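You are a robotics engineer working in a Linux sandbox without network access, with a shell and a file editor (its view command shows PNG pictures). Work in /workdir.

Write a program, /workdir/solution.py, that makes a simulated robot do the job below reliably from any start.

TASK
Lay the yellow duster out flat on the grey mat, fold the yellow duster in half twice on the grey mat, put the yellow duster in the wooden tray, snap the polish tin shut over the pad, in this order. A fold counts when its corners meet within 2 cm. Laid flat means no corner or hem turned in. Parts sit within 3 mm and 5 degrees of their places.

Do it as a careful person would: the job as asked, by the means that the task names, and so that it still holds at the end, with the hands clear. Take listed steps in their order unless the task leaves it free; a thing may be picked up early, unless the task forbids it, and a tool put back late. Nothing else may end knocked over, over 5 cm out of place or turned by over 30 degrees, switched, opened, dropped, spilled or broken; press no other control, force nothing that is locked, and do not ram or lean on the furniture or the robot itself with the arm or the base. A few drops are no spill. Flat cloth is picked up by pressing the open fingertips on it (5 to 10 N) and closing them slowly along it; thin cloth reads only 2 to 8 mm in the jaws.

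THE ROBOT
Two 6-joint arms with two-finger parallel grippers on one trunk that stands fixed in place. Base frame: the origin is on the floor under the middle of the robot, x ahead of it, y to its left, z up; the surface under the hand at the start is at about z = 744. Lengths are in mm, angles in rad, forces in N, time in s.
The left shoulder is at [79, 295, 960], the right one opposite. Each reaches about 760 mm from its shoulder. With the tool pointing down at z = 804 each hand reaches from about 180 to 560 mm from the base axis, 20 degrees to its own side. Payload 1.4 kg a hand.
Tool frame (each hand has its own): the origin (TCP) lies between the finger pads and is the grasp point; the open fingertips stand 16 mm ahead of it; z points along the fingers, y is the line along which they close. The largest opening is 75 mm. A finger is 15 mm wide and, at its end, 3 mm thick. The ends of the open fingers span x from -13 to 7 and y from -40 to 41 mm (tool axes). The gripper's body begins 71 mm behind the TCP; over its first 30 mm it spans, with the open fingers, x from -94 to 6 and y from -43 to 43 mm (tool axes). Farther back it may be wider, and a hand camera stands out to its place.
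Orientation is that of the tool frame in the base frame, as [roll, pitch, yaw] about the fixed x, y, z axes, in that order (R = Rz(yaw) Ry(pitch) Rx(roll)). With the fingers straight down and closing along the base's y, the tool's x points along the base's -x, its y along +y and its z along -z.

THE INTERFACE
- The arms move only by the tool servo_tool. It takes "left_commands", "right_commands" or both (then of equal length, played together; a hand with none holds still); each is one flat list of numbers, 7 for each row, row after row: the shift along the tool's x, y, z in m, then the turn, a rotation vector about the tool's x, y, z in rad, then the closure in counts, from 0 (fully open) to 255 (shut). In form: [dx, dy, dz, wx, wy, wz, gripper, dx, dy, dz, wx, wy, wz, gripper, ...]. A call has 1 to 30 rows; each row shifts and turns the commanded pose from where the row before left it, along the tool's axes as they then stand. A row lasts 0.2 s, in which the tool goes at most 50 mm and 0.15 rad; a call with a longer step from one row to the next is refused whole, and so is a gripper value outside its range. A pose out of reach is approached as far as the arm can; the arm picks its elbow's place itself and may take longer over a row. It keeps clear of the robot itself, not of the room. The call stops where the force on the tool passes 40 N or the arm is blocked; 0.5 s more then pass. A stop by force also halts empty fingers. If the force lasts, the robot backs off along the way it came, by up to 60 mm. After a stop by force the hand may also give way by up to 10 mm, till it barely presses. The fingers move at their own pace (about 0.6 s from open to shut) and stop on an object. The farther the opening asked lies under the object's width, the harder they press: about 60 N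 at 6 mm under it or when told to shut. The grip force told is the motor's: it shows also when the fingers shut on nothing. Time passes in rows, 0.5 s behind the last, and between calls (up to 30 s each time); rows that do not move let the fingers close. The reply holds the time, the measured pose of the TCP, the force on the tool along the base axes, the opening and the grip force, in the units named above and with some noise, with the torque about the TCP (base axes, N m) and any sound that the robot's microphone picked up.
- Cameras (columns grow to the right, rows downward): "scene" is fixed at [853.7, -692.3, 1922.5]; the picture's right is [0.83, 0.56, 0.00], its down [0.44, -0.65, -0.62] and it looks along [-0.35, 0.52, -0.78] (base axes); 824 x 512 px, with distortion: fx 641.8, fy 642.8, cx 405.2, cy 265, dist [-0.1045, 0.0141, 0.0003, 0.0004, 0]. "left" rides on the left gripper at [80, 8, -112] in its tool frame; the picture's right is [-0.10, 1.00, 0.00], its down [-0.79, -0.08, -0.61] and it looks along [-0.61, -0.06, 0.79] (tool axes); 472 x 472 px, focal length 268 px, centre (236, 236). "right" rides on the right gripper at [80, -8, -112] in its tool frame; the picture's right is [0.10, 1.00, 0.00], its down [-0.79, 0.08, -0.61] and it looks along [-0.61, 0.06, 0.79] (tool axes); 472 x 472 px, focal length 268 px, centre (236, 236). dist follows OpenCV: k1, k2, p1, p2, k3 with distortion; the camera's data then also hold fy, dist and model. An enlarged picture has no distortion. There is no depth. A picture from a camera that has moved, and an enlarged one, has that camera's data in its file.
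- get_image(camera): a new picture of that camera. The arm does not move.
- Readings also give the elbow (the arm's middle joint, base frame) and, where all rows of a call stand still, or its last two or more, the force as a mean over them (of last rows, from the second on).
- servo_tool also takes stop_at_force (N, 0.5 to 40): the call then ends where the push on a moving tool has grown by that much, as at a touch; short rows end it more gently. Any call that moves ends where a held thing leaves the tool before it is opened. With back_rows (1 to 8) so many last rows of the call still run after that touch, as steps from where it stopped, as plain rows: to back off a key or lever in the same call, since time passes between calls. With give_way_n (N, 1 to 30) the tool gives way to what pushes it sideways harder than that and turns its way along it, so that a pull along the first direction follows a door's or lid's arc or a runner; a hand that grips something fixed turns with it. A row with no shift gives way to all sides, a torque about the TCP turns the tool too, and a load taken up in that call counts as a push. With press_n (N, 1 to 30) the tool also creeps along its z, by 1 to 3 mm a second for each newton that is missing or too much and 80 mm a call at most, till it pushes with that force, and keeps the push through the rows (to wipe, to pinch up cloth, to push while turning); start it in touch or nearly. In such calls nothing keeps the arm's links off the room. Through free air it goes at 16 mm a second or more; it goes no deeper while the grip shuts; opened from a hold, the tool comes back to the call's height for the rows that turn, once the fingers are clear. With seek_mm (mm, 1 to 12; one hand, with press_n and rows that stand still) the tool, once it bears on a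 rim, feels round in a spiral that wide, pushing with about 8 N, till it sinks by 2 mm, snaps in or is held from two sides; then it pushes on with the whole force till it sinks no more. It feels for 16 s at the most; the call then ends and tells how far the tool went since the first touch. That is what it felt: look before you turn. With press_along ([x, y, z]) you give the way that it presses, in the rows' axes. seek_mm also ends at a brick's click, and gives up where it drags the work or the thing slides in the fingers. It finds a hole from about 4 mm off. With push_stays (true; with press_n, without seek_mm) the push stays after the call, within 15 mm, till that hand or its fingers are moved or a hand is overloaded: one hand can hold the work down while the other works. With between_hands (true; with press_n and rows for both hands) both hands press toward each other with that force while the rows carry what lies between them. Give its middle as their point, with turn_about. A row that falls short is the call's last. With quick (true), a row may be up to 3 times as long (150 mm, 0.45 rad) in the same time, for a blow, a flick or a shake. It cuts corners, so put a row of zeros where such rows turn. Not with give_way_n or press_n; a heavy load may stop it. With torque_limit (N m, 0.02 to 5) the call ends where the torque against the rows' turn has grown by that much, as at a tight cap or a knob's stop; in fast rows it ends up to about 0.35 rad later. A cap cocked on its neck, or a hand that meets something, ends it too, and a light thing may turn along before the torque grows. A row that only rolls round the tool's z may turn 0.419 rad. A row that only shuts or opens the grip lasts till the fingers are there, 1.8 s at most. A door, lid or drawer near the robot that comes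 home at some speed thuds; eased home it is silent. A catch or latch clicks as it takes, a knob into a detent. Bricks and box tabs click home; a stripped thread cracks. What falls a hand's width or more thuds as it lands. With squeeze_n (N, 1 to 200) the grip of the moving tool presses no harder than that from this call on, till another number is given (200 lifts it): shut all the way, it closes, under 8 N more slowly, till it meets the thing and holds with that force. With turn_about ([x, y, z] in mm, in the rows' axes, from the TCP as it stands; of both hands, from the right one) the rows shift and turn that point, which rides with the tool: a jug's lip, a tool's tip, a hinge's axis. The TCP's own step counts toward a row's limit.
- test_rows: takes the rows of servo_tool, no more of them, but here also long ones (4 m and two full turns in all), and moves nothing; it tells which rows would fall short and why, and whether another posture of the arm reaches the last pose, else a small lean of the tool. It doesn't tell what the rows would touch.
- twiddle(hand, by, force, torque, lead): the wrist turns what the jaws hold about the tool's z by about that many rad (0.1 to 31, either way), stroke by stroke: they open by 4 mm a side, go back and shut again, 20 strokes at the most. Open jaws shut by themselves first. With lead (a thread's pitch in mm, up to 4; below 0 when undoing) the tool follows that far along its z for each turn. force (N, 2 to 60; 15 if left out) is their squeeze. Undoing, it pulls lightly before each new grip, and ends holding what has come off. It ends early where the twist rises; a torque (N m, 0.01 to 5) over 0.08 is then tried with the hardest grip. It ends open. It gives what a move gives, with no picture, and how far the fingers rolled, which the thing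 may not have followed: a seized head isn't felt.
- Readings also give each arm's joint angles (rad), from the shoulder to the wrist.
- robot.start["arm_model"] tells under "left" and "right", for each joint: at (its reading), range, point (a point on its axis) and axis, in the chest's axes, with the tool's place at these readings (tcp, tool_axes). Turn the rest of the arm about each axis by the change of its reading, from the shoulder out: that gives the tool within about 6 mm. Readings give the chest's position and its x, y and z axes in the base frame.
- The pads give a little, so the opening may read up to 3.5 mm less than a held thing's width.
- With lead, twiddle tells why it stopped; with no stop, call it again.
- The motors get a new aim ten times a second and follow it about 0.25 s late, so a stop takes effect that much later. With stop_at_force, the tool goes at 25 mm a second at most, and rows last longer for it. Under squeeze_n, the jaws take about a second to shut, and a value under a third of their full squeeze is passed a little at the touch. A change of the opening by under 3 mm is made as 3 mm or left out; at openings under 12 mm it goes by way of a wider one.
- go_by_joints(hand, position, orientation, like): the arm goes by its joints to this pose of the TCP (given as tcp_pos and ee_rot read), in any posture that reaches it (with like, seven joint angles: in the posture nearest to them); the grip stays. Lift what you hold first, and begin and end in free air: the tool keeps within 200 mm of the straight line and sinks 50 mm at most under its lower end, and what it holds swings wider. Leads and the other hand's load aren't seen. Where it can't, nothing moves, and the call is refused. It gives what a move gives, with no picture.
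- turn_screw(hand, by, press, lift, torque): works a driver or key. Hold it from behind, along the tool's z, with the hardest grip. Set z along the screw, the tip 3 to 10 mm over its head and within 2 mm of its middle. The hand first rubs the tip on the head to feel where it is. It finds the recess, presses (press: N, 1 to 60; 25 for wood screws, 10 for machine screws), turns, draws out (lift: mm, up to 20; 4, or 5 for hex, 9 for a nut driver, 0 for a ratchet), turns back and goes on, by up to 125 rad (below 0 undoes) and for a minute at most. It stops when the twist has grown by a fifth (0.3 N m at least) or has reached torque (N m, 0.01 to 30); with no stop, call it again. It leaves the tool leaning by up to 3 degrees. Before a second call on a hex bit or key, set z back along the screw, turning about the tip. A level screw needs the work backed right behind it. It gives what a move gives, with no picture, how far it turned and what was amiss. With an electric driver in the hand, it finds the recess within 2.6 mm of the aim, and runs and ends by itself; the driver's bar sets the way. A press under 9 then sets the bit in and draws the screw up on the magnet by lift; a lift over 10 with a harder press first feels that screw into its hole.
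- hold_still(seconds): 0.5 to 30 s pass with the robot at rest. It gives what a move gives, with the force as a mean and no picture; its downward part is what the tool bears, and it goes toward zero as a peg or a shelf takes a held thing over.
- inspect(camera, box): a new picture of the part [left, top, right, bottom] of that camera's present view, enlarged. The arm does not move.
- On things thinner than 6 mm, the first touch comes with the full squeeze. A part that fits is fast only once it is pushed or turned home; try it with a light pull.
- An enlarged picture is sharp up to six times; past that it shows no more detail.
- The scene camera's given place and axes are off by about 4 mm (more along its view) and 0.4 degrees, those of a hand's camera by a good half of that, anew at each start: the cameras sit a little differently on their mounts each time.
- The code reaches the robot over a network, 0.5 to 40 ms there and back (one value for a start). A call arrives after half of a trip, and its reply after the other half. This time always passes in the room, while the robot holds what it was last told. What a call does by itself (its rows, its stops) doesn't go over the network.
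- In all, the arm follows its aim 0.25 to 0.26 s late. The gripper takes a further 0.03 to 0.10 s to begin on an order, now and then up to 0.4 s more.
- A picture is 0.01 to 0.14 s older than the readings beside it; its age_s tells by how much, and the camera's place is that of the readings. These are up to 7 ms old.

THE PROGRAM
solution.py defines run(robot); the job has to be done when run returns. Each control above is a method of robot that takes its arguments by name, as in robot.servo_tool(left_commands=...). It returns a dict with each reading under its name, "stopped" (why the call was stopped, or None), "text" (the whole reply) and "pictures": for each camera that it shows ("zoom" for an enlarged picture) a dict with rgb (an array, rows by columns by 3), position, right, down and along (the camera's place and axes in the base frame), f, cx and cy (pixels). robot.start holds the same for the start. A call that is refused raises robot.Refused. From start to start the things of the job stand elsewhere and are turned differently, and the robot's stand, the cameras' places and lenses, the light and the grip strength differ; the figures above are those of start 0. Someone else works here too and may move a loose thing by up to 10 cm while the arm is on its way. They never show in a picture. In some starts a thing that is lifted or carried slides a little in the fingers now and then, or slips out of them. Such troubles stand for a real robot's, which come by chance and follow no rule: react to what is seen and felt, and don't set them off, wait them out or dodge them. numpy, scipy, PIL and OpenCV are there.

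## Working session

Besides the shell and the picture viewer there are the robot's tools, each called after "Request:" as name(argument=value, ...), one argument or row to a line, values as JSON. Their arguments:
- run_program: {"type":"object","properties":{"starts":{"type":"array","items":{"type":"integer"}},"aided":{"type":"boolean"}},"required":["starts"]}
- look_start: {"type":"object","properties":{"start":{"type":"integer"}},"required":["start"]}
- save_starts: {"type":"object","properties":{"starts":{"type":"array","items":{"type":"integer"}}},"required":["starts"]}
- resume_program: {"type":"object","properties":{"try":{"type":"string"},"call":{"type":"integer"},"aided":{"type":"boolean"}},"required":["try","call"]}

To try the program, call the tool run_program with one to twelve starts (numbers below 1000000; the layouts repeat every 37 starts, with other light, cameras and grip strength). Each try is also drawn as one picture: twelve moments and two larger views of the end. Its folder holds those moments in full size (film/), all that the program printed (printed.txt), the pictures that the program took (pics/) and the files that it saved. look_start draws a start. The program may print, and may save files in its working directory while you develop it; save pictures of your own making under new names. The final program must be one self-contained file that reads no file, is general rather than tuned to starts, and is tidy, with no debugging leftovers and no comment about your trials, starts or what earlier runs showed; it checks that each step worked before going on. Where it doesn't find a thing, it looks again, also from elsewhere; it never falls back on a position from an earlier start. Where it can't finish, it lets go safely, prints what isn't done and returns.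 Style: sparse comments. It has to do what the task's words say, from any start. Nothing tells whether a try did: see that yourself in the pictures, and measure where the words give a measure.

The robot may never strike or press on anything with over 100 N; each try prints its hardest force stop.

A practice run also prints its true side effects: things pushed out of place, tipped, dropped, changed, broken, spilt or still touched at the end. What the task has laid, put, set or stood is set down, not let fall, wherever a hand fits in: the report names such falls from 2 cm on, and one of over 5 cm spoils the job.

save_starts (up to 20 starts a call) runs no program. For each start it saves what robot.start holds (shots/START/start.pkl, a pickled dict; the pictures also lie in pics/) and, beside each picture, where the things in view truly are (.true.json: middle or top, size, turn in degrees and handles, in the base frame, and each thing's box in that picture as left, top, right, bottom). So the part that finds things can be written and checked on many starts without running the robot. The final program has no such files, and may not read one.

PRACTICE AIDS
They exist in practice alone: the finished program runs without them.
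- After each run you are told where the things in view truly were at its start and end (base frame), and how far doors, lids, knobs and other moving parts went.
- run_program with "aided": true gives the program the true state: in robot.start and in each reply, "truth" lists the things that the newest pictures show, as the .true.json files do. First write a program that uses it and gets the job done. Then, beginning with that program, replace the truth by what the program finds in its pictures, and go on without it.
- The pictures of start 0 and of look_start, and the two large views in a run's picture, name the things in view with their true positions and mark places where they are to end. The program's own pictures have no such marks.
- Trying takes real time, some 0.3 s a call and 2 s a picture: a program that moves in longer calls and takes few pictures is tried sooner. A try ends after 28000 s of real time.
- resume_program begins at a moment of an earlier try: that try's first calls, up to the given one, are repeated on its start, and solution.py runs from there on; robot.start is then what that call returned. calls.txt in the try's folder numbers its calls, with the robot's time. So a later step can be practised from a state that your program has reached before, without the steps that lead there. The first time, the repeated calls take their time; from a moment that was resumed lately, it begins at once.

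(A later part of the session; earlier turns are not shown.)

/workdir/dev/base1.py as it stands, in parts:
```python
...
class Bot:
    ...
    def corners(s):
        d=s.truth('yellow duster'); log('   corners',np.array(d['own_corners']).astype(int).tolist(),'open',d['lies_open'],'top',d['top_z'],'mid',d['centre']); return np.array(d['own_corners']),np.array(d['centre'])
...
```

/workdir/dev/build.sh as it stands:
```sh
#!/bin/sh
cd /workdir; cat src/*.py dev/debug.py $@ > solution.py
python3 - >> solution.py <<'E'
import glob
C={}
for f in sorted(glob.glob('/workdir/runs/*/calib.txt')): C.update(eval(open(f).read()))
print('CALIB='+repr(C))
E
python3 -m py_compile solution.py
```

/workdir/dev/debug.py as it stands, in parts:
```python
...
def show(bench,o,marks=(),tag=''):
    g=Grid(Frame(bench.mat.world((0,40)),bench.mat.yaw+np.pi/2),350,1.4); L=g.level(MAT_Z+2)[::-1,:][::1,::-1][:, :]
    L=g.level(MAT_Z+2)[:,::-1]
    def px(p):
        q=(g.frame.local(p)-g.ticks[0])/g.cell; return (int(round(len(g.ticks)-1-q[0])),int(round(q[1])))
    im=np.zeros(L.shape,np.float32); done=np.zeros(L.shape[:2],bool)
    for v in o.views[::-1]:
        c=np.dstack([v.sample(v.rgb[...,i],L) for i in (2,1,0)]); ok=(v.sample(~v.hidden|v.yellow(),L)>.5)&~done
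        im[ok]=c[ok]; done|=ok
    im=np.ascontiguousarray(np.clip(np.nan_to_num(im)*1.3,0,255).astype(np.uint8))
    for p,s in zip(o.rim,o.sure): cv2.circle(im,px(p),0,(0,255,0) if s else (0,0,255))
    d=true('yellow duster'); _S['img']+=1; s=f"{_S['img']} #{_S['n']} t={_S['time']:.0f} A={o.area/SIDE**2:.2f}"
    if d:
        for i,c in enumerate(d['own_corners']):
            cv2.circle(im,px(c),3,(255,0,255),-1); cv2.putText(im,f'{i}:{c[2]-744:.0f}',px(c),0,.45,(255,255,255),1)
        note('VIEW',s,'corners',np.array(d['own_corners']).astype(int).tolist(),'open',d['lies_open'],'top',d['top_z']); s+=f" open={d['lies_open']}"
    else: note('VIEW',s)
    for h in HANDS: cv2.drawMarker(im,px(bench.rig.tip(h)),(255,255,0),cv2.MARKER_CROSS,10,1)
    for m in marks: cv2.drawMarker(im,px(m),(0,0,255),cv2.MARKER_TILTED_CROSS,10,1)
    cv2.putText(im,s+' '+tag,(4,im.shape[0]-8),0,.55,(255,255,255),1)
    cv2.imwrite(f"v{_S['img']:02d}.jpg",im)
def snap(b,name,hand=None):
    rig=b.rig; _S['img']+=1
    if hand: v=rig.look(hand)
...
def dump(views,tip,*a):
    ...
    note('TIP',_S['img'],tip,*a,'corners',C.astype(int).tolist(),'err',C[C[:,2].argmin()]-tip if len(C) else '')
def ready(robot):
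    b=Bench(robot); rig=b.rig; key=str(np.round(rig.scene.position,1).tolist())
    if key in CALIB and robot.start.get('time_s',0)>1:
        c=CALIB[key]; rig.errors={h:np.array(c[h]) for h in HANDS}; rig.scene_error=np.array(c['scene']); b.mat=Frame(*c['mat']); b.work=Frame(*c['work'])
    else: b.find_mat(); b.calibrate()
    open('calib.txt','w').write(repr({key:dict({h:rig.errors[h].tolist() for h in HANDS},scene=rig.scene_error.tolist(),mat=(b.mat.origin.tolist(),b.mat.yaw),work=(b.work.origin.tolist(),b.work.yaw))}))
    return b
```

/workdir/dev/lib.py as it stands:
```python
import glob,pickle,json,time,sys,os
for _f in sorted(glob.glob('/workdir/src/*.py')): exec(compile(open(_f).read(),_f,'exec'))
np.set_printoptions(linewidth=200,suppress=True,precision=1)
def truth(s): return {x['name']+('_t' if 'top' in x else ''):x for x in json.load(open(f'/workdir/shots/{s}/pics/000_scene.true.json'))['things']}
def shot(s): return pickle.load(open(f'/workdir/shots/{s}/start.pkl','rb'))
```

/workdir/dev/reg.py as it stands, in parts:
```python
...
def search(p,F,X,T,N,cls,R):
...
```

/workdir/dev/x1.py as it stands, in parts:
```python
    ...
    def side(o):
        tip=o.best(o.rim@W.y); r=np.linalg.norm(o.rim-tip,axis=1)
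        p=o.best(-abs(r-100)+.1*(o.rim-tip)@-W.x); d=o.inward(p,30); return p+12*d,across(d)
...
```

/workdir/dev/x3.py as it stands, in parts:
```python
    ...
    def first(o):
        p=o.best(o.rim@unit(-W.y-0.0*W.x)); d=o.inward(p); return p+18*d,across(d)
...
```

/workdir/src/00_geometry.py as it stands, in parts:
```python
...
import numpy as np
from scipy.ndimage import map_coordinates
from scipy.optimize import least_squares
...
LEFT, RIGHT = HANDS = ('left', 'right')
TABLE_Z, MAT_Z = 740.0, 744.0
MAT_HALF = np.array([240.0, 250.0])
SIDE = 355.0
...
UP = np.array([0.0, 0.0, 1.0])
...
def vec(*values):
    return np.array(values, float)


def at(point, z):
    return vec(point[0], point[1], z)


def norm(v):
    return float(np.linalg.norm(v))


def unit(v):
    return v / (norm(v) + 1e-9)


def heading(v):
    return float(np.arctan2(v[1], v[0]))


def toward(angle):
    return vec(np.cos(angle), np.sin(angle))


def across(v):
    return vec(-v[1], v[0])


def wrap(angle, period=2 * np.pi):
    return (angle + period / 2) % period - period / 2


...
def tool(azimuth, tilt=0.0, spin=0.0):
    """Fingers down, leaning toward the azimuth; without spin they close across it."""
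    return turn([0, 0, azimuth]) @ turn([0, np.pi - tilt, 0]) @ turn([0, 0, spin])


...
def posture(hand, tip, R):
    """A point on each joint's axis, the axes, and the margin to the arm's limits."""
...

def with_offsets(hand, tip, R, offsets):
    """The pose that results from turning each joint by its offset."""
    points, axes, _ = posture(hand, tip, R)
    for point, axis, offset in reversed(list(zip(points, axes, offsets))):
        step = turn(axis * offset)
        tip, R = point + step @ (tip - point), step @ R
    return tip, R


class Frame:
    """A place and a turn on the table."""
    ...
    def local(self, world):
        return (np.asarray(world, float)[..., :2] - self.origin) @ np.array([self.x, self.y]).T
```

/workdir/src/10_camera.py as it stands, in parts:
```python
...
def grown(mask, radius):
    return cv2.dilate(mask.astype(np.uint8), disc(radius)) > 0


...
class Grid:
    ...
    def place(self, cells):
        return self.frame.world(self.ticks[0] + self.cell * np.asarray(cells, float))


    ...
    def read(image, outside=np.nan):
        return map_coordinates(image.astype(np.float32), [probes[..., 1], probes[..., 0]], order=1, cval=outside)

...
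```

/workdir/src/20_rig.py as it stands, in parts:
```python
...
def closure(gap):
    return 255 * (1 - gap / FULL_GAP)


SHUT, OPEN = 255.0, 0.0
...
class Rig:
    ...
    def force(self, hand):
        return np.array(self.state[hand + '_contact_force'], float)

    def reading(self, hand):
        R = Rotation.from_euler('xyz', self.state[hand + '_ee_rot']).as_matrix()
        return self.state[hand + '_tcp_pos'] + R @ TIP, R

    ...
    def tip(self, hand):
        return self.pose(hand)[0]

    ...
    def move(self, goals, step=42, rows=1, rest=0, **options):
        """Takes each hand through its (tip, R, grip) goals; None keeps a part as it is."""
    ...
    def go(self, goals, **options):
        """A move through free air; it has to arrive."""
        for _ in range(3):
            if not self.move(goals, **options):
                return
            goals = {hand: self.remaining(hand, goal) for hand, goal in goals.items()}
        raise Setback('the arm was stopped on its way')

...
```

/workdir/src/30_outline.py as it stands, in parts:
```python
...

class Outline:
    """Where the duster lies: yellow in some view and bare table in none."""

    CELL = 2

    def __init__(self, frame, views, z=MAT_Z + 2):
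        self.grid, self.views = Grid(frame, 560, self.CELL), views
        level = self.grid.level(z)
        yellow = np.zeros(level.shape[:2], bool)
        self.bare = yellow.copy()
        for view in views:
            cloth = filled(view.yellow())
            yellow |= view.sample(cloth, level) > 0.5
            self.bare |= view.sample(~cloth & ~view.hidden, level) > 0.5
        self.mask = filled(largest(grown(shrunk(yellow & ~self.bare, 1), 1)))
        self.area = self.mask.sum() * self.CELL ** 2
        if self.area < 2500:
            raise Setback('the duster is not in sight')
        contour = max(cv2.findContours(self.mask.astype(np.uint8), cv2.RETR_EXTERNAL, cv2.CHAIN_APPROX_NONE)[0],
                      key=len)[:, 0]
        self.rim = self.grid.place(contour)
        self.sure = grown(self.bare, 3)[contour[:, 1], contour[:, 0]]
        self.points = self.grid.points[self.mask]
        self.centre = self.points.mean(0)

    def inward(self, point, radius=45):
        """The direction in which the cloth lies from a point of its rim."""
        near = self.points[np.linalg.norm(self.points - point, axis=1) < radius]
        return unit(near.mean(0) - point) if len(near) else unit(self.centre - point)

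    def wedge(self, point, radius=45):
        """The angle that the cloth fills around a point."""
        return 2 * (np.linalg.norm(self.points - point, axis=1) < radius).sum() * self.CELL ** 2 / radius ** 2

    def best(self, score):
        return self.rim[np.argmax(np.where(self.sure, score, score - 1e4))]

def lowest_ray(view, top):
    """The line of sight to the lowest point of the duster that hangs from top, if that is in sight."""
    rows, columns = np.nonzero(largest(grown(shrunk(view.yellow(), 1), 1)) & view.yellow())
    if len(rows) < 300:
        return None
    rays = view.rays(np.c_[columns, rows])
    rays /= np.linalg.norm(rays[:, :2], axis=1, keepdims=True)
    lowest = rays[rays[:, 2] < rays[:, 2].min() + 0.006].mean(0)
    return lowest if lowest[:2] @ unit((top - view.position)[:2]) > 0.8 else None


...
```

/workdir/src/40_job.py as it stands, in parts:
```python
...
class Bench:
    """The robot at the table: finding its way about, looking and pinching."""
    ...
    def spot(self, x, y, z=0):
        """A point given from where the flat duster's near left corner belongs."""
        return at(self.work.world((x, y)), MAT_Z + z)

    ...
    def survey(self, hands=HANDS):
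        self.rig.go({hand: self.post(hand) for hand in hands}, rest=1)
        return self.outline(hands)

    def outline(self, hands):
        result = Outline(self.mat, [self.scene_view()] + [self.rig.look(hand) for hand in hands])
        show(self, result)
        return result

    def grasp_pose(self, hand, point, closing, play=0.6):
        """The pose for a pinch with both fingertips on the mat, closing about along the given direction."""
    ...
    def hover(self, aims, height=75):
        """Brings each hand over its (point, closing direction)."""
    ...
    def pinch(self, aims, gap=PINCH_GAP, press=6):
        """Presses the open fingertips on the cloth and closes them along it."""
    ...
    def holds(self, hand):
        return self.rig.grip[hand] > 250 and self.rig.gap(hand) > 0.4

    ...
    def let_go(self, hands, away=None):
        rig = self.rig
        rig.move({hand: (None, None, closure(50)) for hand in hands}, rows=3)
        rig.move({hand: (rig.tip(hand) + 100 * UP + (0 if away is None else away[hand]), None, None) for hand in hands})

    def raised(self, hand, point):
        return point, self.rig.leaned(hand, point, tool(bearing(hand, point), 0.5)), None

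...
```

View /workdir/view/a.jpg

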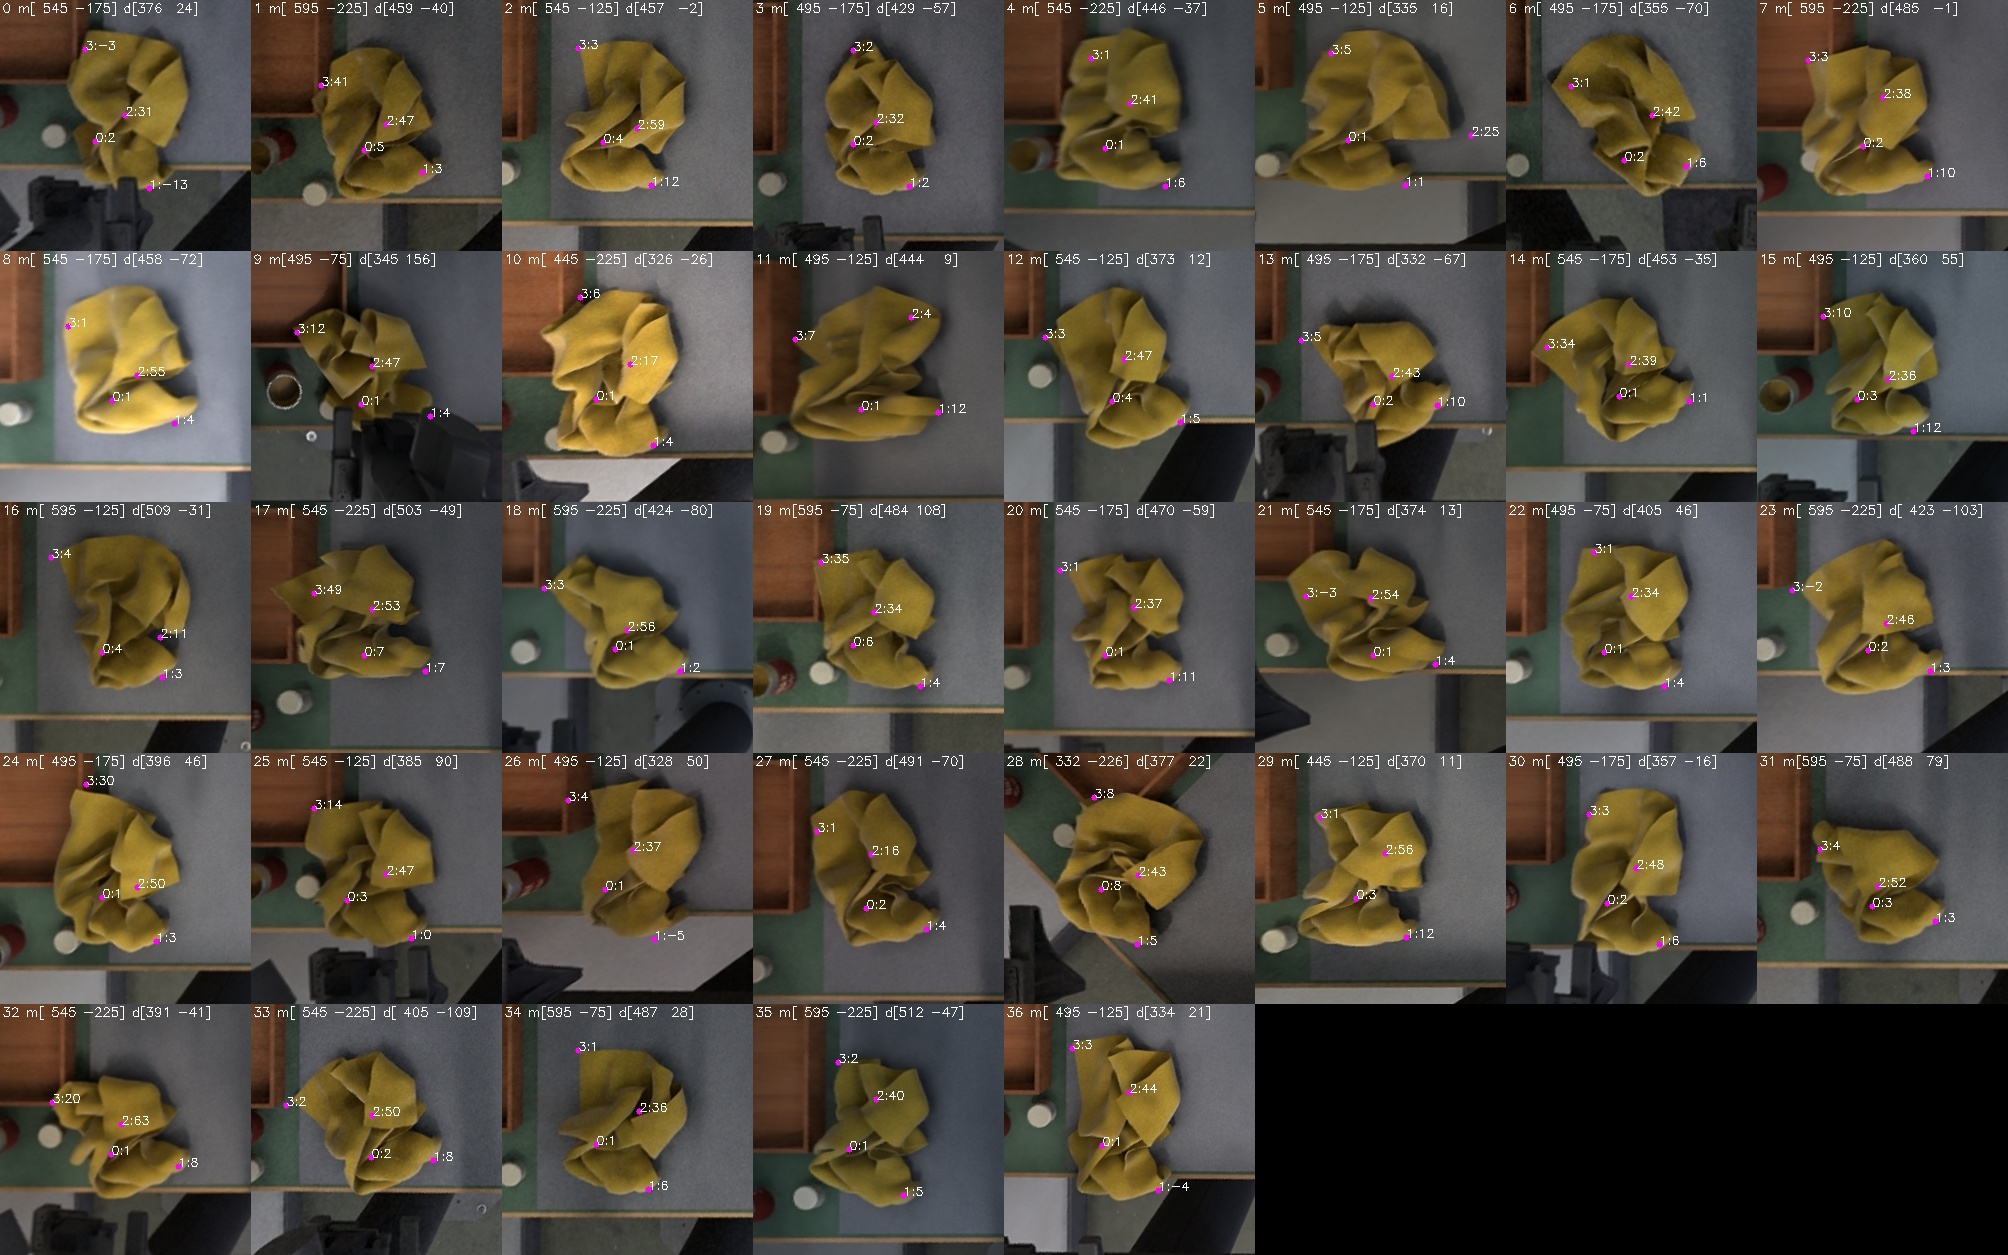

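```bash
cd /workdir && python3 - <<'E'
import re
p='src/00_geometry.py'; s=open(p).read()
s=s.replace('''def with_offsets(''','''def balls(hand, tip, R):
    """Centres and radii of balls that hold the hand and the forearm."""
    _, _, elbow, knuckle, wrist, _ = posture(hand, tip, R)[0]
    parts = np.array([(-5, 0, -35, 32), (-44, 0, -120, 68), (65, 0, -130, 42), (-44, 0, -180, 52)], float)
    arm = [knuckle + share * (elbow - knuckle) for share in (0, 0.25, 0.5, 0.75, 1)]
    return np.vstack([tip + parts[:, :3] @ R.T, arm]), np.r_[parts[:, 3], [52] * len(arm)]


def clearance(poses):
    """The room between the two arms."""
    (left, left_radii), (right, right_radii) = (balls(hand, *poses[hand][:2]) for hand in HANDS)
    return (np.linalg.norm(left[:, None] - right, axis=2) - left_radii[:, None] - right_radii).min()


def with_offsets(''')
s=s.replace("from scipy.ndimage import map_coordinates","from scipy.ndimage import gaussian_filter1d, map_coordinates")
open(p,'w').write(s)

p='src/30_outline.py'; s=open(p).read()
s=s[:s.index('def lowest_ray')]
s=s.replace('''        self.rim = self.grid.place(contour)
        self.sure = grown(self.bare, 3)[contour[:, 1], contour[:, 0]]
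''','''        self.rim, self.sure = self.traced(contour, grown(self.bare, 3)[contour[:, 1], contour[:, 0]])
''')
s=s.replace('''    def inward(self''','''    def traced(self, contour, sure):
        """The rim anticlockwise in steps of one cell, and where it borders on bare table."""
        rim = gaussian_filter1d(self.grid.place(contour), 1.2, axis=0, mode='wrap')
        if cv2.contourArea(rim.astype(np.float32), True) < 0:
            rim, sure = rim[::-1], sure[::-1]
        way = np.r_[0, np.cumsum(np.linalg.norm(np.diff(rim, axis=0), axis=1))]
        steps = np.arange(0, way[-1], self.CELL)
        return np.c_[np.interp(steps, way, rim[:, 0]), np.interp(steps, way, rim[:, 1])], np.interp(steps, way, sure) > 0.5

    def tips(self):
        """The places where the rim sticks out, and plain places between them."""
        ahead, behind = (np.roll(self.rim, shift, 0) - self.rim for shift in (-18, 18))
        angles = (np.arctan2(behind[:, 1], behind[:, 0]) - np.arctan2(ahead[:, 1], ahead[:, 0])) % (2 * np.pi)
        free, found = self.sure & (angles < 3.4), []
        for index in np.argsort(angles):
            if free[index]:
                found.append(Tip(self, index))
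                free[np.arange(index - 20, index + 21) % len(free)] = False
        return found

    def inward(self''')
s=s.replace('''    def wedge(self, point, radius=45):
        """The angle that the cloth fills around a point."""
        return 2 * (np.linalg.norm(self.points - point, axis=1) < radius).sum() * self.CELL ** 2 / radius ** 2

''','')
s=s.replace('''class Outline:''','''def fit_line(points):
    middle = points.mean(0)
    direction = np.linalg.svd(points - middle, full_matrices=False)[2][0]
    return middle, direction * np.sign(direction @ (points[-1] - points[0]))


def crossing(first, second):
    return first[0] + first[1] * ((second[0] - first[0]) @ across(second[1])) / (first[1] @ across(second[1]) + 1e-9)


def straight_run(points, slack=6):
    """The chord from the first point as far as the points keep to a straight line."""
    for end in range(10, len(points), 3):
        if abs((points[:end] - points[0]) @ across(unit(points[end] - points[0]))).max() > slack:
            return points[end - 3] - points[0]
    return points[-1] - points[0]


class Tip:
    """A place on the rim; its quality tells how much it looks like one of the duster's corners."""

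    def __init__(self, outline, index):
        sides = [outline.rim[(index + way * np.arange(200)) % len(outline.rim)] for way in (1, -1)]
        lines = [fit_line(side[5:26]) for side in sides]
        self.point = outline.rim[index]
        self.angle = (heading(lines[1][1]) - heading(lines[0][1])) % (2 * np.pi)
        self.inward = toward(heading(lines[0][1]) + self.angle / 2)
        self.hems = [straight_run(side) for side in sides]
        self.blunt = norm(crossing(*lines) - self.point)
        square = np.exp(-((self.angle - np.pi / 2) / 0.35) ** 2 - (max(self.blunt - 4, 0) / 7) ** 2)
        straight = np.mean([min(norm(hem) / 120, 1) for hem in self.hems])
        self.quality = max(square * (0.4 + 0.6 * straight), float(np.interp(self.angle, (1.1, 2.6), (0.45, 0))))

    def link(self, other):
        """How likely the other tip is the next corner along one of this one's hems."""
        chord = other.point - self.point
        fits = max(np.exp(-(wrap(heading(hem) - heading(chord)) / 0.22) ** 2) * min(norm(hem) / norm(chord), 1) ** 0.5
                   for hem in self.hems)
        return self.quality * fits * np.interp(norm(chord), (120, 320, 375, 410), (0, 1, 1, 0))


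class Outline:''')
open(p,'w').write(s.rstrip()+'\n\n\n')

p='src/40_job.py'; s=open(p).read()
s=s[:s.index('    def raised(')]
open(p,'w').write(s)
E
cat > dev/x4.py <<'E'
class Spreader(Bench):
    def aim(self, tip, depth=21):
        return tip.point + depth * tip.inward, tip.inward

    def on_mat(self, point):
        return (abs(self.mat.local(point)) < MAT_HALF - [12, 25]).all()

    def choose_pair(self, outline, tried=()):
        tips = [t for t in outline.tips() if self.on_mat(self.aim(t)[0])]
        cache = {}
        def pose(hand, tip):
            if (hand, tip) not in cache:
                cache[hand, tip] = self.grasp_pose(hand, *self.aim(tip))
            return at(self.aim(tip)[0], MAT_Z), cache[hand, tip]
        def merit(pair):
            a, b = pair
            line = unit(a.point - b.point)
            return a.quality + b.quality + a.link(b) + b.link(a) + 0.5 * min(norm(a.point - b.point) / 340, 1) + 0.1 * line[1]
        pairs = [p for p in itertools.permutations(tips, 2) if norm(p[0].point - p[1].point) > 170 and unit(p[0].point - p[1].point)[1] > -0.15]
        note('tips', *[f"\n   {t.point.round()} a{np.degrees(t.angle):.0f} b{t.blunt:.0f} h{[int(norm(h)) for h in t.hems]} q{t.quality:.2f}" for t in tips if t.quality > .15])
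        for pair in sorted(pairs, key=merit, reverse=True):
            poses = {hand: pose(hand, tip) for hand, tip in zip(HANDS, pair)}
            if all(R is not None for _, R in poses.values()) and clearance(poses) > 15:
                note('pair', pair[0].point, pair[1].point, 'merit', float(merit(pair)), 'clear', float(clearance(poses)))
                return dict(zip(HANDS, pair))

    def take(self, pair):
        self.hover({h: self.aim(t) for h, t in pair.items()})
        o = self.outline(list(pair), [t.point for t in pair.values()])
        tips = o.tips()
        for h in pair:
            near = min(tips, key=lambda t: norm(t.point - pair[h].point))
            if norm(near.point - pair[h].point) < 20 and self.grasp_pose(h, *self.aim(near)) is not None: pair[h] = near
        self.pinch({h: self.aim(t) for h, t in pair.items()}, gap=30)
        for h in pair:
            if not self.holds(h):
                self.rig.move({h: (self.rig.tip(h) + 25 * UP, None, closure(40))}, rows=2)
                self.pinch({h: self.aim(pair[h], 30)}, gap=40, press=8)
        return all(self.holds(h) for h in pair)

    def stretch(self, most):
        rig = self.rig
        while True:
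            span = rig.tip(RIGHT) - rig.tip(LEFT)
            pull = (rig.force(LEFT) - rig.force(RIGHT)) @ unit(span) / 2
            note('stretch', norm(span), float(pull))
            if pull > 3.5 or norm(span) > most or not all(map(self.holds, HANDS)):
                return norm(span) - 2 * max(pull - 1, 0)
            rig.move({RIGHT: (rig.tip(RIGHT) + (18 if pull < 1.5 else 10) * unit(span), None, None)})

    def shake(self):
        rig = self.rig
        rows = {h: [] for h in HANDS}
        for h in HANDS:
            R = rig.reading(h)[1]
            for d in ((0, 0, 90), (0, 0, 0), (0, 0, -90), (0, 0, 0)) * 2 + ((0, 0, 0),):
                rows[h] += [*(vec(*d) @ R / 1000), 0, 0, 0, SHUT]
        rig.state = rig.robot.servo_tool(left_commands=rows[LEFT], right_commands=rows[RIGHT], quick=True)

    def spread(self, pair):
        rig = self.rig
        if not self.take(pair):
            note('MISSED'); self.let_go(HANDS); return
        line = rig.tip(LEFT) - rig.tip(RIGHT); D = norm(line)
        turned = wrap(self.work.yaw + np.pi / 2 - heading(line))
        az = {}
        for h, lim in ((LEFT, (-1.6, 0.9)), (RIGHT, (-1.3, 1.5))):
            az[h] = float(np.clip(wrap(heading(-rig.pose(h)[1][:, 0]) + turned), *lim))
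        note('azimuths', az, 'turned', turned)
        def both(x, z, D):
            y = -10 + max(D - 400, 0) * 0.3
            return {LEFT: (self.spot(x, y, z), tool(az[LEFT]), None), RIGHT: (self.spot(x, y - D, z), tool(az[RIGHT]), None)}
        def path(*stops): return {h: [s[h] for s in stops] for h in HANDS}
        X = self.work.origin[0]
        rig.go(path({h: (rig.tip(h) + 130 * UP, None, None) for h in HANDS}, both(540 - X, 400, D - 5)))
        D = self.stretch(470); snap(self, 'taut')
        self.shake(); snap(self, 'shaken')
        H = float(np.interp(D, (340, 460), (345, 260)))
        rig.go(path(both(725 - X, H + 60, D)), rest=2)
        rig.go(path(both(690 - X, H - 10, D), both(520 - X, H - 130, D), both(25, 45, D), both(10, 6, D)), step=36)
        self.let_go(HANDS)

def main(robot):
    b = ready(robot, Spreader)
    for k in range(5):
        o = b.survey()
        if o.area > .93 * SIDE ** 2 or k == 4: break
        pair = b.choose_pair(o)
        if not pair: note('NO PAIR'); break
        try: b.spread(pair)
        except Setback as e: note('SETBACK', e); b.let_go(HANDS)
E
python3 - <<'E'
p='/workdir/dev/debug.py'; s=open(p).read()
s=s.replace("def ready(robot):\n    b=Bench(robot)","def ready(robot,cls=None):\n    b=(cls or Bench)(robot)")
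s=s.replace('''    cv2.imwrite(f"v{_S['img']:02d}.jpg",im)
def snap''','''    cv2.imwrite(f"v{_S['img']:02d}.jpg",im)
    _p.dump(dict(rim=o.rim,sure=o.sure,mask=np.packbits(o.mask),shape=o.mask.shape,mat=(bench.mat.origin,bench.mat.yaw),truth=d),open(f"o{_S['img']:02d}.pkl",'wb'))
def snap''')
open(p,'w').write(s)
p='/workdir/src/40_job.py'; s=open(p).read()
s=s.replace("def outline(self, hands):","def outline(self, hands, marks=()):").replace("show(self, result)","show(self, result, marks)")
open(p,'w').write(s)
E
dev/build.sh dev/x4.py && cat > dev/t7.py <<'E'
exec(open('dev/lib.py').read())
def note(*a): print(*a)
exec(open('dev/x4.py').read())
class Fake:
    def __init__(s,n): s.start=shot(n)
for n in (0,1,2,9,16,33):
    b=Spreader(Fake(n)); m=truth(n)['grey mat_t']; b.mat=Frame(m['top'],0)
    t=time.time(); o=Outline(b.mat,[b.rig.scene],z=755); b.choose_pair(o); print(n,time.time()-t)
E
python3 dev/t7.py
```

```text
tips 
   [502. -51.] a117 b7 h[84, 42] q0.17
0 0.10395574569702148
tips 
   [ 397. -143.] a68 b5 h[57, 79] q0.42 
   [ 463. -129.] a110 b3 h[89, 47] q0.27
pair [585.  -35.2] [ 397.  -142.7] merit 0.8524366240265429 clear 41.6032352529335
1 0.10539531707763672
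tips 
   [372. -57.] a54 b15 h[52, 35] q0.45 
   [467.  92.] a100 b8 h[36, 39] q0.34 
   [581.  71.] a91 b1 h[102, 96] q0.89 
   [414. -52.] a105 b5 h[72, 33] q0.38 
   [386. 102.] a95 b7 h[53, 48] q0.51
pair [580.6  70.8] [371.6 -57.1] merit 1.8887395397990694 clear 52.058159618655736
2 0.07222414016723633
tips 
   [305.  71.] a38 b37 h[23, 30] q0.45 
   [362.  80.] a100 b7 h[83, 41] q0.44
9 0.0645148754119873
tips 
   [ 465. -112.] a66 b13 h[54, 29] q0.44 
   [629.  74.] a96 b3 h[112, 66] q0.77 
   [ 502. -117.] a92 b7 h[66, 45] q0.59 
   [420.  17.] a97 b6 h[65, 88] q0.62
pair [628.8  73.9] [ 502.  -117.3] merit 1.78320774347854 clear 46.69514121536062
16 0.07091021537780762
tips 
   [ 383. -209.] a63 b13 h[48, 36] q0.45 
   [302. -80.] a97 b6 h[66, 47] q0.56
pair [ 528.1 -113. ] [301.6 -80. ] merit 0.9954927691605042 clear 28.462975740370865
33 0.08843374252319336
```

```bash
cd /workdir && python3 - <<'E'
p='dev/x4.py'; s=open(p).read()
s=s.replace('''def main(''','''    def drag(self, outline):
        rig = self.rig
        shift = self.spot(150, -130)[:2] - outline.centre
        tips = [t for t in outline.tips() if self.on_mat(self.aim(t)[0]) and self.grasp_pose(RIGHT, *self.aim(t)) is not None]
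        tip = max(tips, key=lambda t: t.point @ unit(shift))
        rig.go({LEFT: (vec(330, 300, 1050), tool(0, .2), OPEN)})
        if self.take({RIGHT: tip}):
            start = rig.tip(RIGHT); end = start + at(shift + 60 * unit(shift), 0)
            rig.go({RIGHT: [(start + 60 * UP, None, None), (end + 60 * UP, None, None), (end + 10 * UP, None, None)]})
        self.let_go([RIGHT])

def main(''').replace("\n\n    def drag","\n    def drag")
s=s.replace("if not pair: note('NO PAIR'); break","if not pair:\n            note('NO PAIR'); b.drag(o); o = b.survey(); pair = b.choose_pair(o)\n            if not pair: continue")
open(p,'w').write(s)
E
dev/build.sh dev/x4.py
```

```text
(no output)
```

Request:
run_program(
  starts=[0,1,2,9,16,33],
  aided=true,
)

```text
start 0: the program ran to its end; ended at 222 s after 158 calls; force stops 0; side effects: none; picture: runs/012_start0/film.png
truly, at the start (base frame, mm): yellow duster middle [376.0, 24.0, 762.0], its own corners [[350.0, 71.0, 746.0], [274.0, -15.0, 731.0], [392.0, 24.0, 775.0], [497.0, 88.0, 741.0]], 29% lying open; grey mat top [545.0, -175.0, 744.0], turned -90.0 degrees; wooden tray top [560.0, 220.0, 746.0], turned -90.0 degrees; polish tin middle [387.0, 241.0, 763.0], turned -81.0 degrees; round pad middle [351.0, 147.0, 748.0], turned 101.0 degrees; polish tin lid middle [346.0, 335.0, 746.0], turned -28.0 degrees; wooden tray middle [560.0, 220.0, 755.0], turned -90.0 degrees
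truly, at the end (base frame, mm): yellow duster middle [474.0, -123.0, 747.0], its own corners [[640.0, -302.0, 745.0], [638.0, 46.0, 750.0], [328.0, 59.0, 750.0], [395.0, -271.0, 752.0]], 84% lying open; grey mat top [545.0, -175.0, 744.0], turned -90.0 degrees; wooden tray top [560.0, 220.0, 746.0], turned -90.0 degrees; polish tin middle [387.0, 241.0, 763.0], turned -81.0 degrees; round pad middle [351.0, 147.0, 748.0], turned 101.0 degrees; polish tin lid middle [346.0, 335.0, 746.0], turned -28.0 degrees

start 1: the program ran to its end; ended at 180 s after 133 calls; force stops 0; side effects: none; picture: runs/012_start1/film.png
truly, at the start (base frame, mm): yellow duster middle [459.0, -40.0, 766.0], its own corners [[419.0, -21.0, 749.0], [383.0, -115.0, 747.0], [460.0, -57.0, 791.0], [523.0, 47.0, 785.0]], 26% lying open; grey mat top [595.0, -225.0, 744.0], turned -90.0 degrees; wooden tray top [610.0, 170.0, 746.0], turned -90.0 degrees; polish tin middle [435.0, 135.0, 763.0], turned -71.0 degrees; round pad middle [362.0, 67.0, 748.0], turned -17.0 degrees; polish tin lid middle [422.0, 259.0, 746.0], turned -117.0 degrees; wooden tray middle [610.0, 170.0, 755.0], turned -90.0 degrees
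truly, at the end (base frame, mm): yellow duster middle [573.0, -5.0, 759.0], its own corners [[535.0, -87.0, 752.0], [709.0, 24.0, 745.0], [704.0, -39.0, 748.0], [494.0, -20.0, 775.0]], 28% lying open; grey mat top [595.0, -225.0, 744.0], turned -90.0 degrees; wooden tray top [610.0, 170.0, 746.0], turned -90.0 degrees; polish tin middle [435.0, 135.0, 763.0], turned -71.0 degrees; round pad middle [362.0, 67.0, 748.0], turned -17.0 degrees; polish tin lid middle [422.0, 259.0, 746.0], turned -117.0 degrees

start 2: the program ran to its end; ended at 175 s after 127 calls; force stops 0; side effects: none; picture: runs/012_start2/film.png
truly, at the start (base frame, mm): yellow duster middle [457.0, -2.0, 767.0], its own corners [[429.0, 36.0, 748.0], [360.0, -41.0, 756.0], [452.0, -18.0, 803.0], [579.0, 76.0, 747.0]], 26% lying open; grey mat top [545.0, -125.0, 744.0], turned -90.0 degrees; wooden tray top [560.0, 270.0, 746.0], turned -90.0 degrees; polish tin middle [365.0, 301.0, 763.0], turned 13.0 degrees; round pad middle [383.0, 193.0, 748.0], turned -48.0 degrees; polish tin lid middle [382.0, 429.0, 746.0], turned 132.0 degrees; wooden tray middle [560.0, 270.0, 755.0], turned -90.0 degrees
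truly, at the end (base frame, mm): yellow duster middle [458.0, -121.0, 746.0], its own corners [[634.0, 45.0, 745.0], [603.0, -288.0, 745.0], [367.0, -282.0, 747.0], [349.0, 60.0, 749.0]], 82% lying open; grey mat top [545.0, -125.0, 744.0], turned -90.0 degrees; wooden tray top [560.0, 270.0, 746.0], turned -90.0 degrees; polish tin middle [365.0, 301.0, 763.0], turned 13.0 degrees; round pad middle [383.0, 193.0, 748.0], turned -48.0 degrees; polish tin lid middle [382.0, 429.0, 746.0], turned 132.0 degrees; left chest side middle [545.0, -505.0, 813.0], turned -90.0 degrees

start 9: the program ran to its end; ended at 196 s after 127 calls; force stops 0; side effects: none; picture: runs/012_start9/film.png
truly, at the start (base frame, mm): yellow duster middle [345.0, 156.0, 768.0], its own corners [[300.0, 179.0, 745.0], [281.0, 69.0, 748.0], [360.0, 161.0, 791.0], [415.0, 282.0, 756.0]], 23% lying open; grey mat top [495.0, -75.0, 744.0], turned -90.0 degrees; wooden tray top [510.0, 320.0, 746.0], turned -90.0 degrees; polish tin middle [328.0, 301.0, 763.0], turned -25.0 degrees; round pad middle [285.0, 220.0, 748.0], turned -46.0 degrees; polish tin lid middle [327.0, 412.0, 746.0], turned -157.0 degrees; wooden tray middle [510.0, 320.0, 755.0], turned -90.0 degrees
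truly, at the end (base frame, mm): yellow duster middle [454.0, -98.0, 748.0], its own corners [[616.0, 81.0, 745.0], [622.0, -264.0, 745.0], [336.0, -172.0, 745.0], [360.0, 51.0, 751.0]], 79% lying open; grey mat top [495.0, -75.0, 744.0], turned -90.0 degrees; wooden tray top [510.0, 320.0, 746.0], turned -90.0 degrees; polish tin middle [328.0, 301.0, 763.0], turned -25.0 degrees; round pad middle [285.0, 221.0, 748.0], turned -46.0 degrees; polish tin lid middle [327.0, 412.0, 746.0], turned -157.0 degrees; left chest side middle [495.0, -455.0, 813.0], turned -90.0 degrees; chest cover board middle [345.0, -515.0, 757.0], turned -90.0 degrees; chest partition middle [495.0, -515.0, 796.0], turned -90.0 degrees

start 16: the program ran to its end; ended at 219 s after 143 calls; force stops 0; side effects: none; picture: runs/012_start16/film.png
truly, at the start (base frame, mm): yellow duster middle [509.0, -31.0, 765.0], its own corners [[468.0, 5.0, 748.0], [428.0, -91.0, 747.0], [493.0, -88.0, 755.0], [621.0, 87.0, 748.0]], 30% lying open; grey mat top [595.0, -125.0, 744.0], turned -90.0 degrees; wooden tray top [610.0, 270.0, 746.0], turned -90.0 degrees; polish tin middle [411.0, 404.0, 763.0], turned 100.0 degrees; round pad middle [409.0, 202.0, 748.0], turned 9.0 degrees; polish tin lid middle [410.0, 313.0, 746.0], turned 39.0 degrees; wooden tray middle [610.0, 270.0, 755.0], turned -90.0 degrees
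truly, at the end (base frame, mm): yellow duster middle [449.0, -89.0, 752.0], its own corners [[394.0, -213.0, 768.0], [635.0, -205.0, 754.0], [488.0, -69.0, 745.0], [452.0, 51.0, 745.0]], 50% lying open; grey mat top [595.0, -125.0, 744.0], turned -90.0 degrees; wooden tray top [610.0, 270.0, 746.0], turned -90.0 degrees; polish tin middle [411.0, 404.0, 763.0], turned 100.0 degrees; round pad middle [409.0, 202.0, 748.0], turned 9.0 degrees; polish tin lid middle [410.0, 313.0, 746.0], turned 39.0 degrees; left chest side middle [595.0, -505.0, 813.0], turned -90.0 degrees

start 33: the program ran to its end; ended at 183 s after 130 calls; force stops 0; side effects: none; picture: runs/012_start33/film.png
truly, at the start (base frame, mm): yellow duster middle [405.0, -109.0, 766.0], its own corners [[360.0, -101.0, 746.0], [355.0, -201.0, 752.0], [426.0, -103.0, 794.0], [443.0, 35.0, 746.0]], 25% lying open; grey mat top [545.0, -225.0, 744.0], turned -90.0 degrees; wooden tray top [560.0, 170.0, 746.0], turned -90.0 degrees; polish tin middle [397.0, 110.0, 763.0], turned -92.0 degrees; round pad middle [331.0, 102.0, 748.0], turned 88.0 degrees; polish tin lid middle [377.0, 225.0, 746.0], turned 145.0 degrees; wooden tray middle [560.0, 170.0, 755.0], turned -90.0 degrees
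truly, at the end (base frame, mm): yellow duster middle [391.0, -183.0, 750.0], its own corners [[577.0, -228.0, 745.0], [263.0, -380.0, 729.0], [513.0, -186.0, 746.0], [360.0, 5.0, 745.0]], 51% lying open; grey mat top [545.0, -225.0, 744.0], turned -90.0 degrees; wooden tray top [560.0, 170.0, 746.0], turned -90.0 degrees; polish tin middle [397.0, 110.0, 763.0], turned -92.0 degrees; round pad middle [331.0, 102.0, 748.0], turned 88.0 degrees; polish tin lid middle [377.0, 225.0, 746.0], turned 145.0 degrees
```

```bash
cd /workdir; cat > dev/seq.py <<'E'
import sys,re,glob,subprocess
# seq.py run starts... : the views with marks (hover) and the last view of each try
run=sys.argv[1]; rows=[]
import cv2,numpy as np
H=int(sys.argv[2])
for s in sys.argv[3:]:
    d=f'runs/{run}_start{s}'; L=open(d+'/log.txt').read().split('\n')
    V=[int(l.split()[1]) for l in L if l.startswith('VIEW')]
    keep=[v for v in V if v+1 in V or v==V[-1]]
    ims=[cv2.resize(cv2.imread(f'{d}/v{v:02d}.jpg'),(H,H),interpolation=cv2.INTER_AREA) for v in keep]
    for i in ims: cv2.putText(i,s,(3,14),0,.5,(255,255,255),1)
    rows.append(np.hstack(ims))
W=max(r.shape[1] for r in rows)
cv2.imwrite('view/a.jpg',np.vstack([np.pad(r,((0,0),(0,W-r.shape[1]),(0,0))) for r in rows]))
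E
python3 dev/seq.py 012 320 0 1 2 9 16 33; for s in 0 1 2 9 16 33; do echo == $s; grep -E '^(pair|pinched|MISSED|SETBACK|NO|SNAP|Trace)' runs/012_start$s/log.txt | sed -E 's/open.*//; s/pinched (.)[a-z]* \[.*\] gap/\1/' | tr '\n' ' ' | sed 's/pair/\npair/g; s/corners//g; s/SNAP [0-9]*//g' | cut -c1-330; echo; done
```

```text
== 0
NO PAIR r 0.0 r 1.8 
pair [334.  -31.7] [ 620.5 -182.2] merit 1.78 clear 84.5 l 1.0 r 0.0 r 1.9  taut  [[554, -208, 914], [519, 50, 1134], [534, -230, 971], [529, -408, 1070]]   shaken  [[553, -214, 932], [519, 47, 1150], [524, -236, 988], [527, -411, 1093]]  
pair [330.   33.2] [ 577.6 -176.7] merit 2.24 clear 112.93 l 2.2 r 2.5  taut  [[550, -261, 1129], [525, 65, 1124], [510, 64, 830], [516, -279, 825]]   shaken  [[549, -262, 1166], [525, 64, 1143], [506, 41, 849], [503, -301, 868]]  
pair [645.   45.1] [ 612.4 -293.3] merit 4.39 clear 196.93 l 0.0 r 1.8 l 1.8  taut  [[504, -304, 833], [511, 39, 832], [546, 34, 1113], [544, -301, 1136]]   shaken  [[498, -327, 865], [509, 12, 833], [546, 33, 1114], [542, -300, 1166]]  
pair [337.5  39.2] [ 326.7 -291.6] merit 3.38 clear 109.37 l 2.3 r 1.4  taut  [[491, -320, 847], [512, 20, 841], [528, 48, 1135], [534, -297, 1106]]   shaken  [[504, -344, 870], [513, -3, 841], [531, 45, 1137], [537, -300, 1129]]  

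== 1

pair [581.4 -14.5] [ 393.5 -130. ] merit 0.88 clear 44.08 l 2.0 r 0.0 r 2.0  taut  [[539, -230, 885], [531, -366, 1119], [563, -192, 1101], [530, 23, 1009]]   shaken  [[542, -220, 890], [533, -366, 1118], [568, -190, 1109], [535, 23, 1026]]  
pair [475.4 -11.4] [ 630.  -214.9] merit 1.66 clear 89.52 l 2.4 r 9.6  taut  [[620, -12, 936], [506, 18, 745], [599, 25, 798], [579, -23, 1053]]   shaken  [[570, -62, 956], [523, 45, 774], [587, 6, 824], [576, -26, 1081]]  
pair [414.2   2.8] [665.3 -86.3] merit 1.91 clear 18.51 l 0.0 r 0.0 l 0.0 r 0.0 MISSED 
pair [414.3   3.5] [663.1 -87.2] merit 1.91 clear 19.84 l 0.0 r 0.0 l 2.0 r 0.0 MISSED 

== 2

pair [574.9  66.9] [379.5 -55. ] merit 1.72 clear 38.73 l 1.8 r 3.8  taut  [[485, -213, 965], [539, -390, 1144], [611, -193, 946], [530, 40, 1121]]   shaken  [[484, -206, 985], [537, -389, 1159], [610, -187, 964], [529, 40, 1147]]  
pair [330.4  34.2] [ 566.4 -197.9] merit 3.4 clear 122.91 l 2.2 r 0.0 r 0.0 MISSED 
pair [326.9  31.7] [ 565.8 -193.2] merit 2.02 clear 120.17 l 2.0 r 0.0 r 0.0 MISSED 
pair [326.   32.8] [ 570.8 -193.5] merit 2.38 clear 125.63 l 2.0 r 0.0 r 1.8  taut  [[537, 25, 824], [491, -283, 837], [548, -273, 1127], [536, 43, 1130]]   shaken  [[540, 34, 853], [489, -271, 857], [548, -273, 1146], [538, 42, 1158]]  

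== 9

pair [444.6 156.1] [254.1  89.5] merit 0.58 clear 16.69 l 5.6 r 2.4 SETBACK the way is out of the right arm's reach NO PAIR r 0.0 r 2.1 
pair [546.8  75.3] [ 572.8 -151.9] merit 2.08 clear 40.55 l 1.8 r 2.8  taut  [[517, 43, 807], [512, -235, 797], [535, -158, 1109], [541, 36, 1131]]   shaken  [[513, -10, 817], [520, -270, 852], [535, -163, 1150], [542, 34, 1138]]  
pair [604.8  85.6] [ 633.6 -247.2] merit 3.77 clear 184.61 l 0.0 r 2.4 l 0.0 MISSED 
pair [335.3  68. ] [ 331.8 -201.4] merit 2.78 clear 44.12 l 1.4 r 1.4  taut  [[548, 48, 828], [552, -258, 817], [519, -185, 1097], [550, 26, 1128]]   shaken  [[532, 15, 825], [562, -258, 847], [516, -188, 1124], [549, 22, 1126]]  

== 16

pair [618.6  81.5] [ 449.8 -105.4] merit 1.58 clear 54.33 l 1.9 r 0.0 r 1.9  taut  [[497, -188, 929], [534, -443, 1110], [562, -227, 981], [534, 38, 1113]]   shaken  [[500, -185, 946], [534, -441, 1126], [560, -225, 998], [535, 37, 1135]]  
pair [398.5  18.4] [ 589.3 -138.3] merit 1.69 clear 57.17 l 7.0 r 0.0 r 0.0 MISSED 
pair [386.5  14.2] [ 586.8 -134.3] merit 1.23 clear 60.32 l 1.9 r 0.0 r 0.0 MISSED 
pair [408.9 -13.2] [ 590.6 -132.7] merit 1.19 clear 42.95 l 0.0 r 0.0 l 2.2 r 7.4  taut  [[527, -248, 1151], [541, -228, 853], [524, -91, 937], [575, 38, 1092]]   shaken  [[536, -250, 1177], [554, -226, 880], [527, -82, 962], [576, 37, 1121]]  

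== 33

pair [486.2  -7.5] [ 380.9 -203.6] merit 0.94 clear 27.06 l 1.7 r 0.0 r 1.4  taut  [[518, -203, 907], [486, -427, 1095], [550, -217, 993], [534, 16, 1079]]   shaken  [[512, -187, 922], [484, -424, 1100], [547, -207, 1009], [532, 16, 1109]]  
pair [350.4   2.8] [ 585.7 -209.2] merit 2.33 clear 121.65 l 3.9 r 0.0 r 0.0 MISSED 
pair [354.5  -6.3] [ 591.  -210.9] merit 2.15 clear 99.92 l 2.2 r 0.0 r 0.0 MISSED 
pair [357.4  -9.7] [ 338.1 -428. ] merit 1.9 clear 229.93 l 2.2 r 2.8  taut  [[508, -242, 897], [518, -478, 1134], [567, -219, 975], [505, -22, 1087]]   shaken  [[498, -232, 909], [517, -477, 1136], [554, -213, 985], [505, -23, 1108]]  
```

View /workdir/view/a.jpg

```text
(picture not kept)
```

```bash
cd /workdir && python3 - <<'E'
import glob,re,numpy as np,collections
D=collections.defaultdict(list)
for f in glob.glob('runs/*/log.txt'):
    s=f.split('start')[1].split('/')[0]
    for l in open(f):
        m=re.search(r'corners (\[\[.*?\]\])',l)
        if m:
            C=np.array(eval(m.group(1)))
            if len(C)==4: D[s].append([np.linalg.norm(C[i]-C[j]) for i,j in ((0,1),(2,3),(1,2),(0,3),(0,2),(1,3))])
for s,v in D.items(): print(s,len(v),np.max(v,0).round())
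E
grep -B12 -A22 'pair \[330.4' runs/012_start2/log.txt | cut -c1-220 | tail -34
```

```text
3 30 [312. 345. 321. 307. 408. 368.]
5 34 [286. 336. 306. 335. 451. 404.]
22 61 [318. 267. 330. 334. 380. 434.]
11 51 [166. 274. 350. 302. 442. 322.]
2 72 [338. 348. 330. 318. 425. 480.]
9 15 [348. 237. 328. 325. 394. 432.]
33 13 [350. 273. 317. 318. 100. 459.]
0 51 [351. 355. 326. 324. 477. 466.]
1 13 [309. 260. 258. 351. 223. 459.]
16 13 [349. 346. 266. 303. 273. 481.]
  #46 servo_tool t=48.2 w=192 9 {'quick': True} l[524, 50, 1186] F[1, -5, -1] g2.0 r[516, -388, 1192] F[2, 4, 1] g3.8 left hand out of reach, approached as far as the arm can: row 1 (row 1: the arm can't take that pose f
SNAP 4 shaken corners [[484, -206, 985], [537, -389, 1159], [610, -187, 964], [529, 40, 1147]] open 0.29 top 1191.0 [ 538.8   41.3 1168.1] [ 541.3 -389.  1167.3]
  #48 servo_tool t=50.3 w=207 7  l[701, 68, 1101] F[3, -5, 0] g2.0 r[704, -369, 1118] F[1, 4, 0] g3.8
  #49 servo_tool t=54.5 w=228 18  l[345, 42, 769] F[0, -4, 5] g1.8 r[336, -371, 770] F[-1, 4, 2] g3.6
  #50 servo_tool t=55.9 w=234 3  l[344, 40, 769] F[0, 1, 0] g16.8 r[335, -376, 770] F[1, 0, 0] g16.6 left hand out of reach, approached as far as the arm can: row 1 (row 1: the arm can't take that pose from this posture;
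  #51 servo_tool t=57.0 w=238 3  l[339, 55, 866] F[0, 1, -1] g49.8 r[330, -375, 871] F[0, -1, -1] g49.6
  #52 servo_tool t=59.4 w=241 9  l[298, 48, 1094] F[0, 0, 0] g75.0 r[361, -232, 1082] F[0, 0, -1] g74.8
VIEW 5 #55 t=59 A=0.55 corners [[470, -204, 745], [322, -394, 745], [574, -192, 747], [323, 46, 745]] open 0.57 top 769.0
tips 
   [ 566. -198.] a93 b2 h[300, 192] q0.97 
   [330.  34.] a85 b7 h[53, 102] q0.66
pair [330.4  34.2] [ 566.4 -197.9] merit 3.4 clear 122.91
  #56 servo_tool t=63.4 w=248 14  l[332, 15, 842] F[0, 0, 0] g75.0 r[542, -192, 846] F[0, 0, 1] g74.8
VIEW 6 #59 t=63 A=0.56 corners [[470, -204, 745], [322, -394, 745], [574, -192, 747], [323, 46, 745]] open 0.57 top 769.0
  #60 servo_tool t=64.9 w=252 2  l[324, 14, 796] F[-1, 0, 1] g29.8 r[546, -187, 804] F[-1, 0, 1] g29.8
  #61 servo_tool t=65.9 w=253 2  l[324, 14, 770] F[0, 0, 1] g29.8 r[547, -186, 776] F[0, 1, 0] g29.8
  #62 servo_tool t=67.4 w=258 5 {'press_n': 6} l[323, 14, 763] F[-2, 1, 7] g29.8
pressed left [326.2  17.9 743.8] aim [327.7  18.7]
  #63 servo_tool t=70.3 w=270 6 {'press_n': 6} l[323, 12, 763] F[1, 1, 8] g2.2
pinched left [325.9  16.2 744.1] gap 2.2
  #64 servo_tool t=71.9 w=278 5 {'press_n': 6} r[547, -186, 764] F[0, 0, 2] g29.8
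pressed right [ 545.8 -193.5  738.8] aim [ 546.  -194.2]
  #65 servo_tool t=74.0 w=289 6 {'press_n': 6} r[548, -186, 763] F[0, 1, 7] g0.0
pinched right [ 547. -194.  738.] gap 0.0
  #66 servo_tool t=74.9 w=292 2  r[547, -187, 780] F[1, 1, 0] g40.0
  #67 servo_tool t=75.8 w=294 2  r[538, -186, 804] F[2, 0, 0] g40.0
  #68 servo_tool t=76.8 w=297 2  r[536, -187, 779] F[0, 0, 0] g40.0
  #69 servo_tool t=78.3 w=302 5 {'press_n': 8} r[537, -186, 763] F[-1, -1, 4] g40.0
pressed right [ 535.8 -193.3  738.7] aim [ 537.  -193.5]
  #70 servo_tool t=81.2 w=318 6 {'press_n': 8} r[539, -187, 762] F[0, 0, 8] g0.0
pinched right [ 537.8 -194.4  738. ] gap 0.0
MISSED
  #71 servo_tool t=87.6 w=344 3  l[321, 15, 763] F[1, 2, 12] g49.6 r[549, -186, 764] F[0, 0, 6] g49.6
  #72 servo_tool t=88.7 w=347 3  l[321, 14, 858] F[0, 1, 0] g49.6 r[539, -188, 854] F[1, 0, -1] g49.6
```

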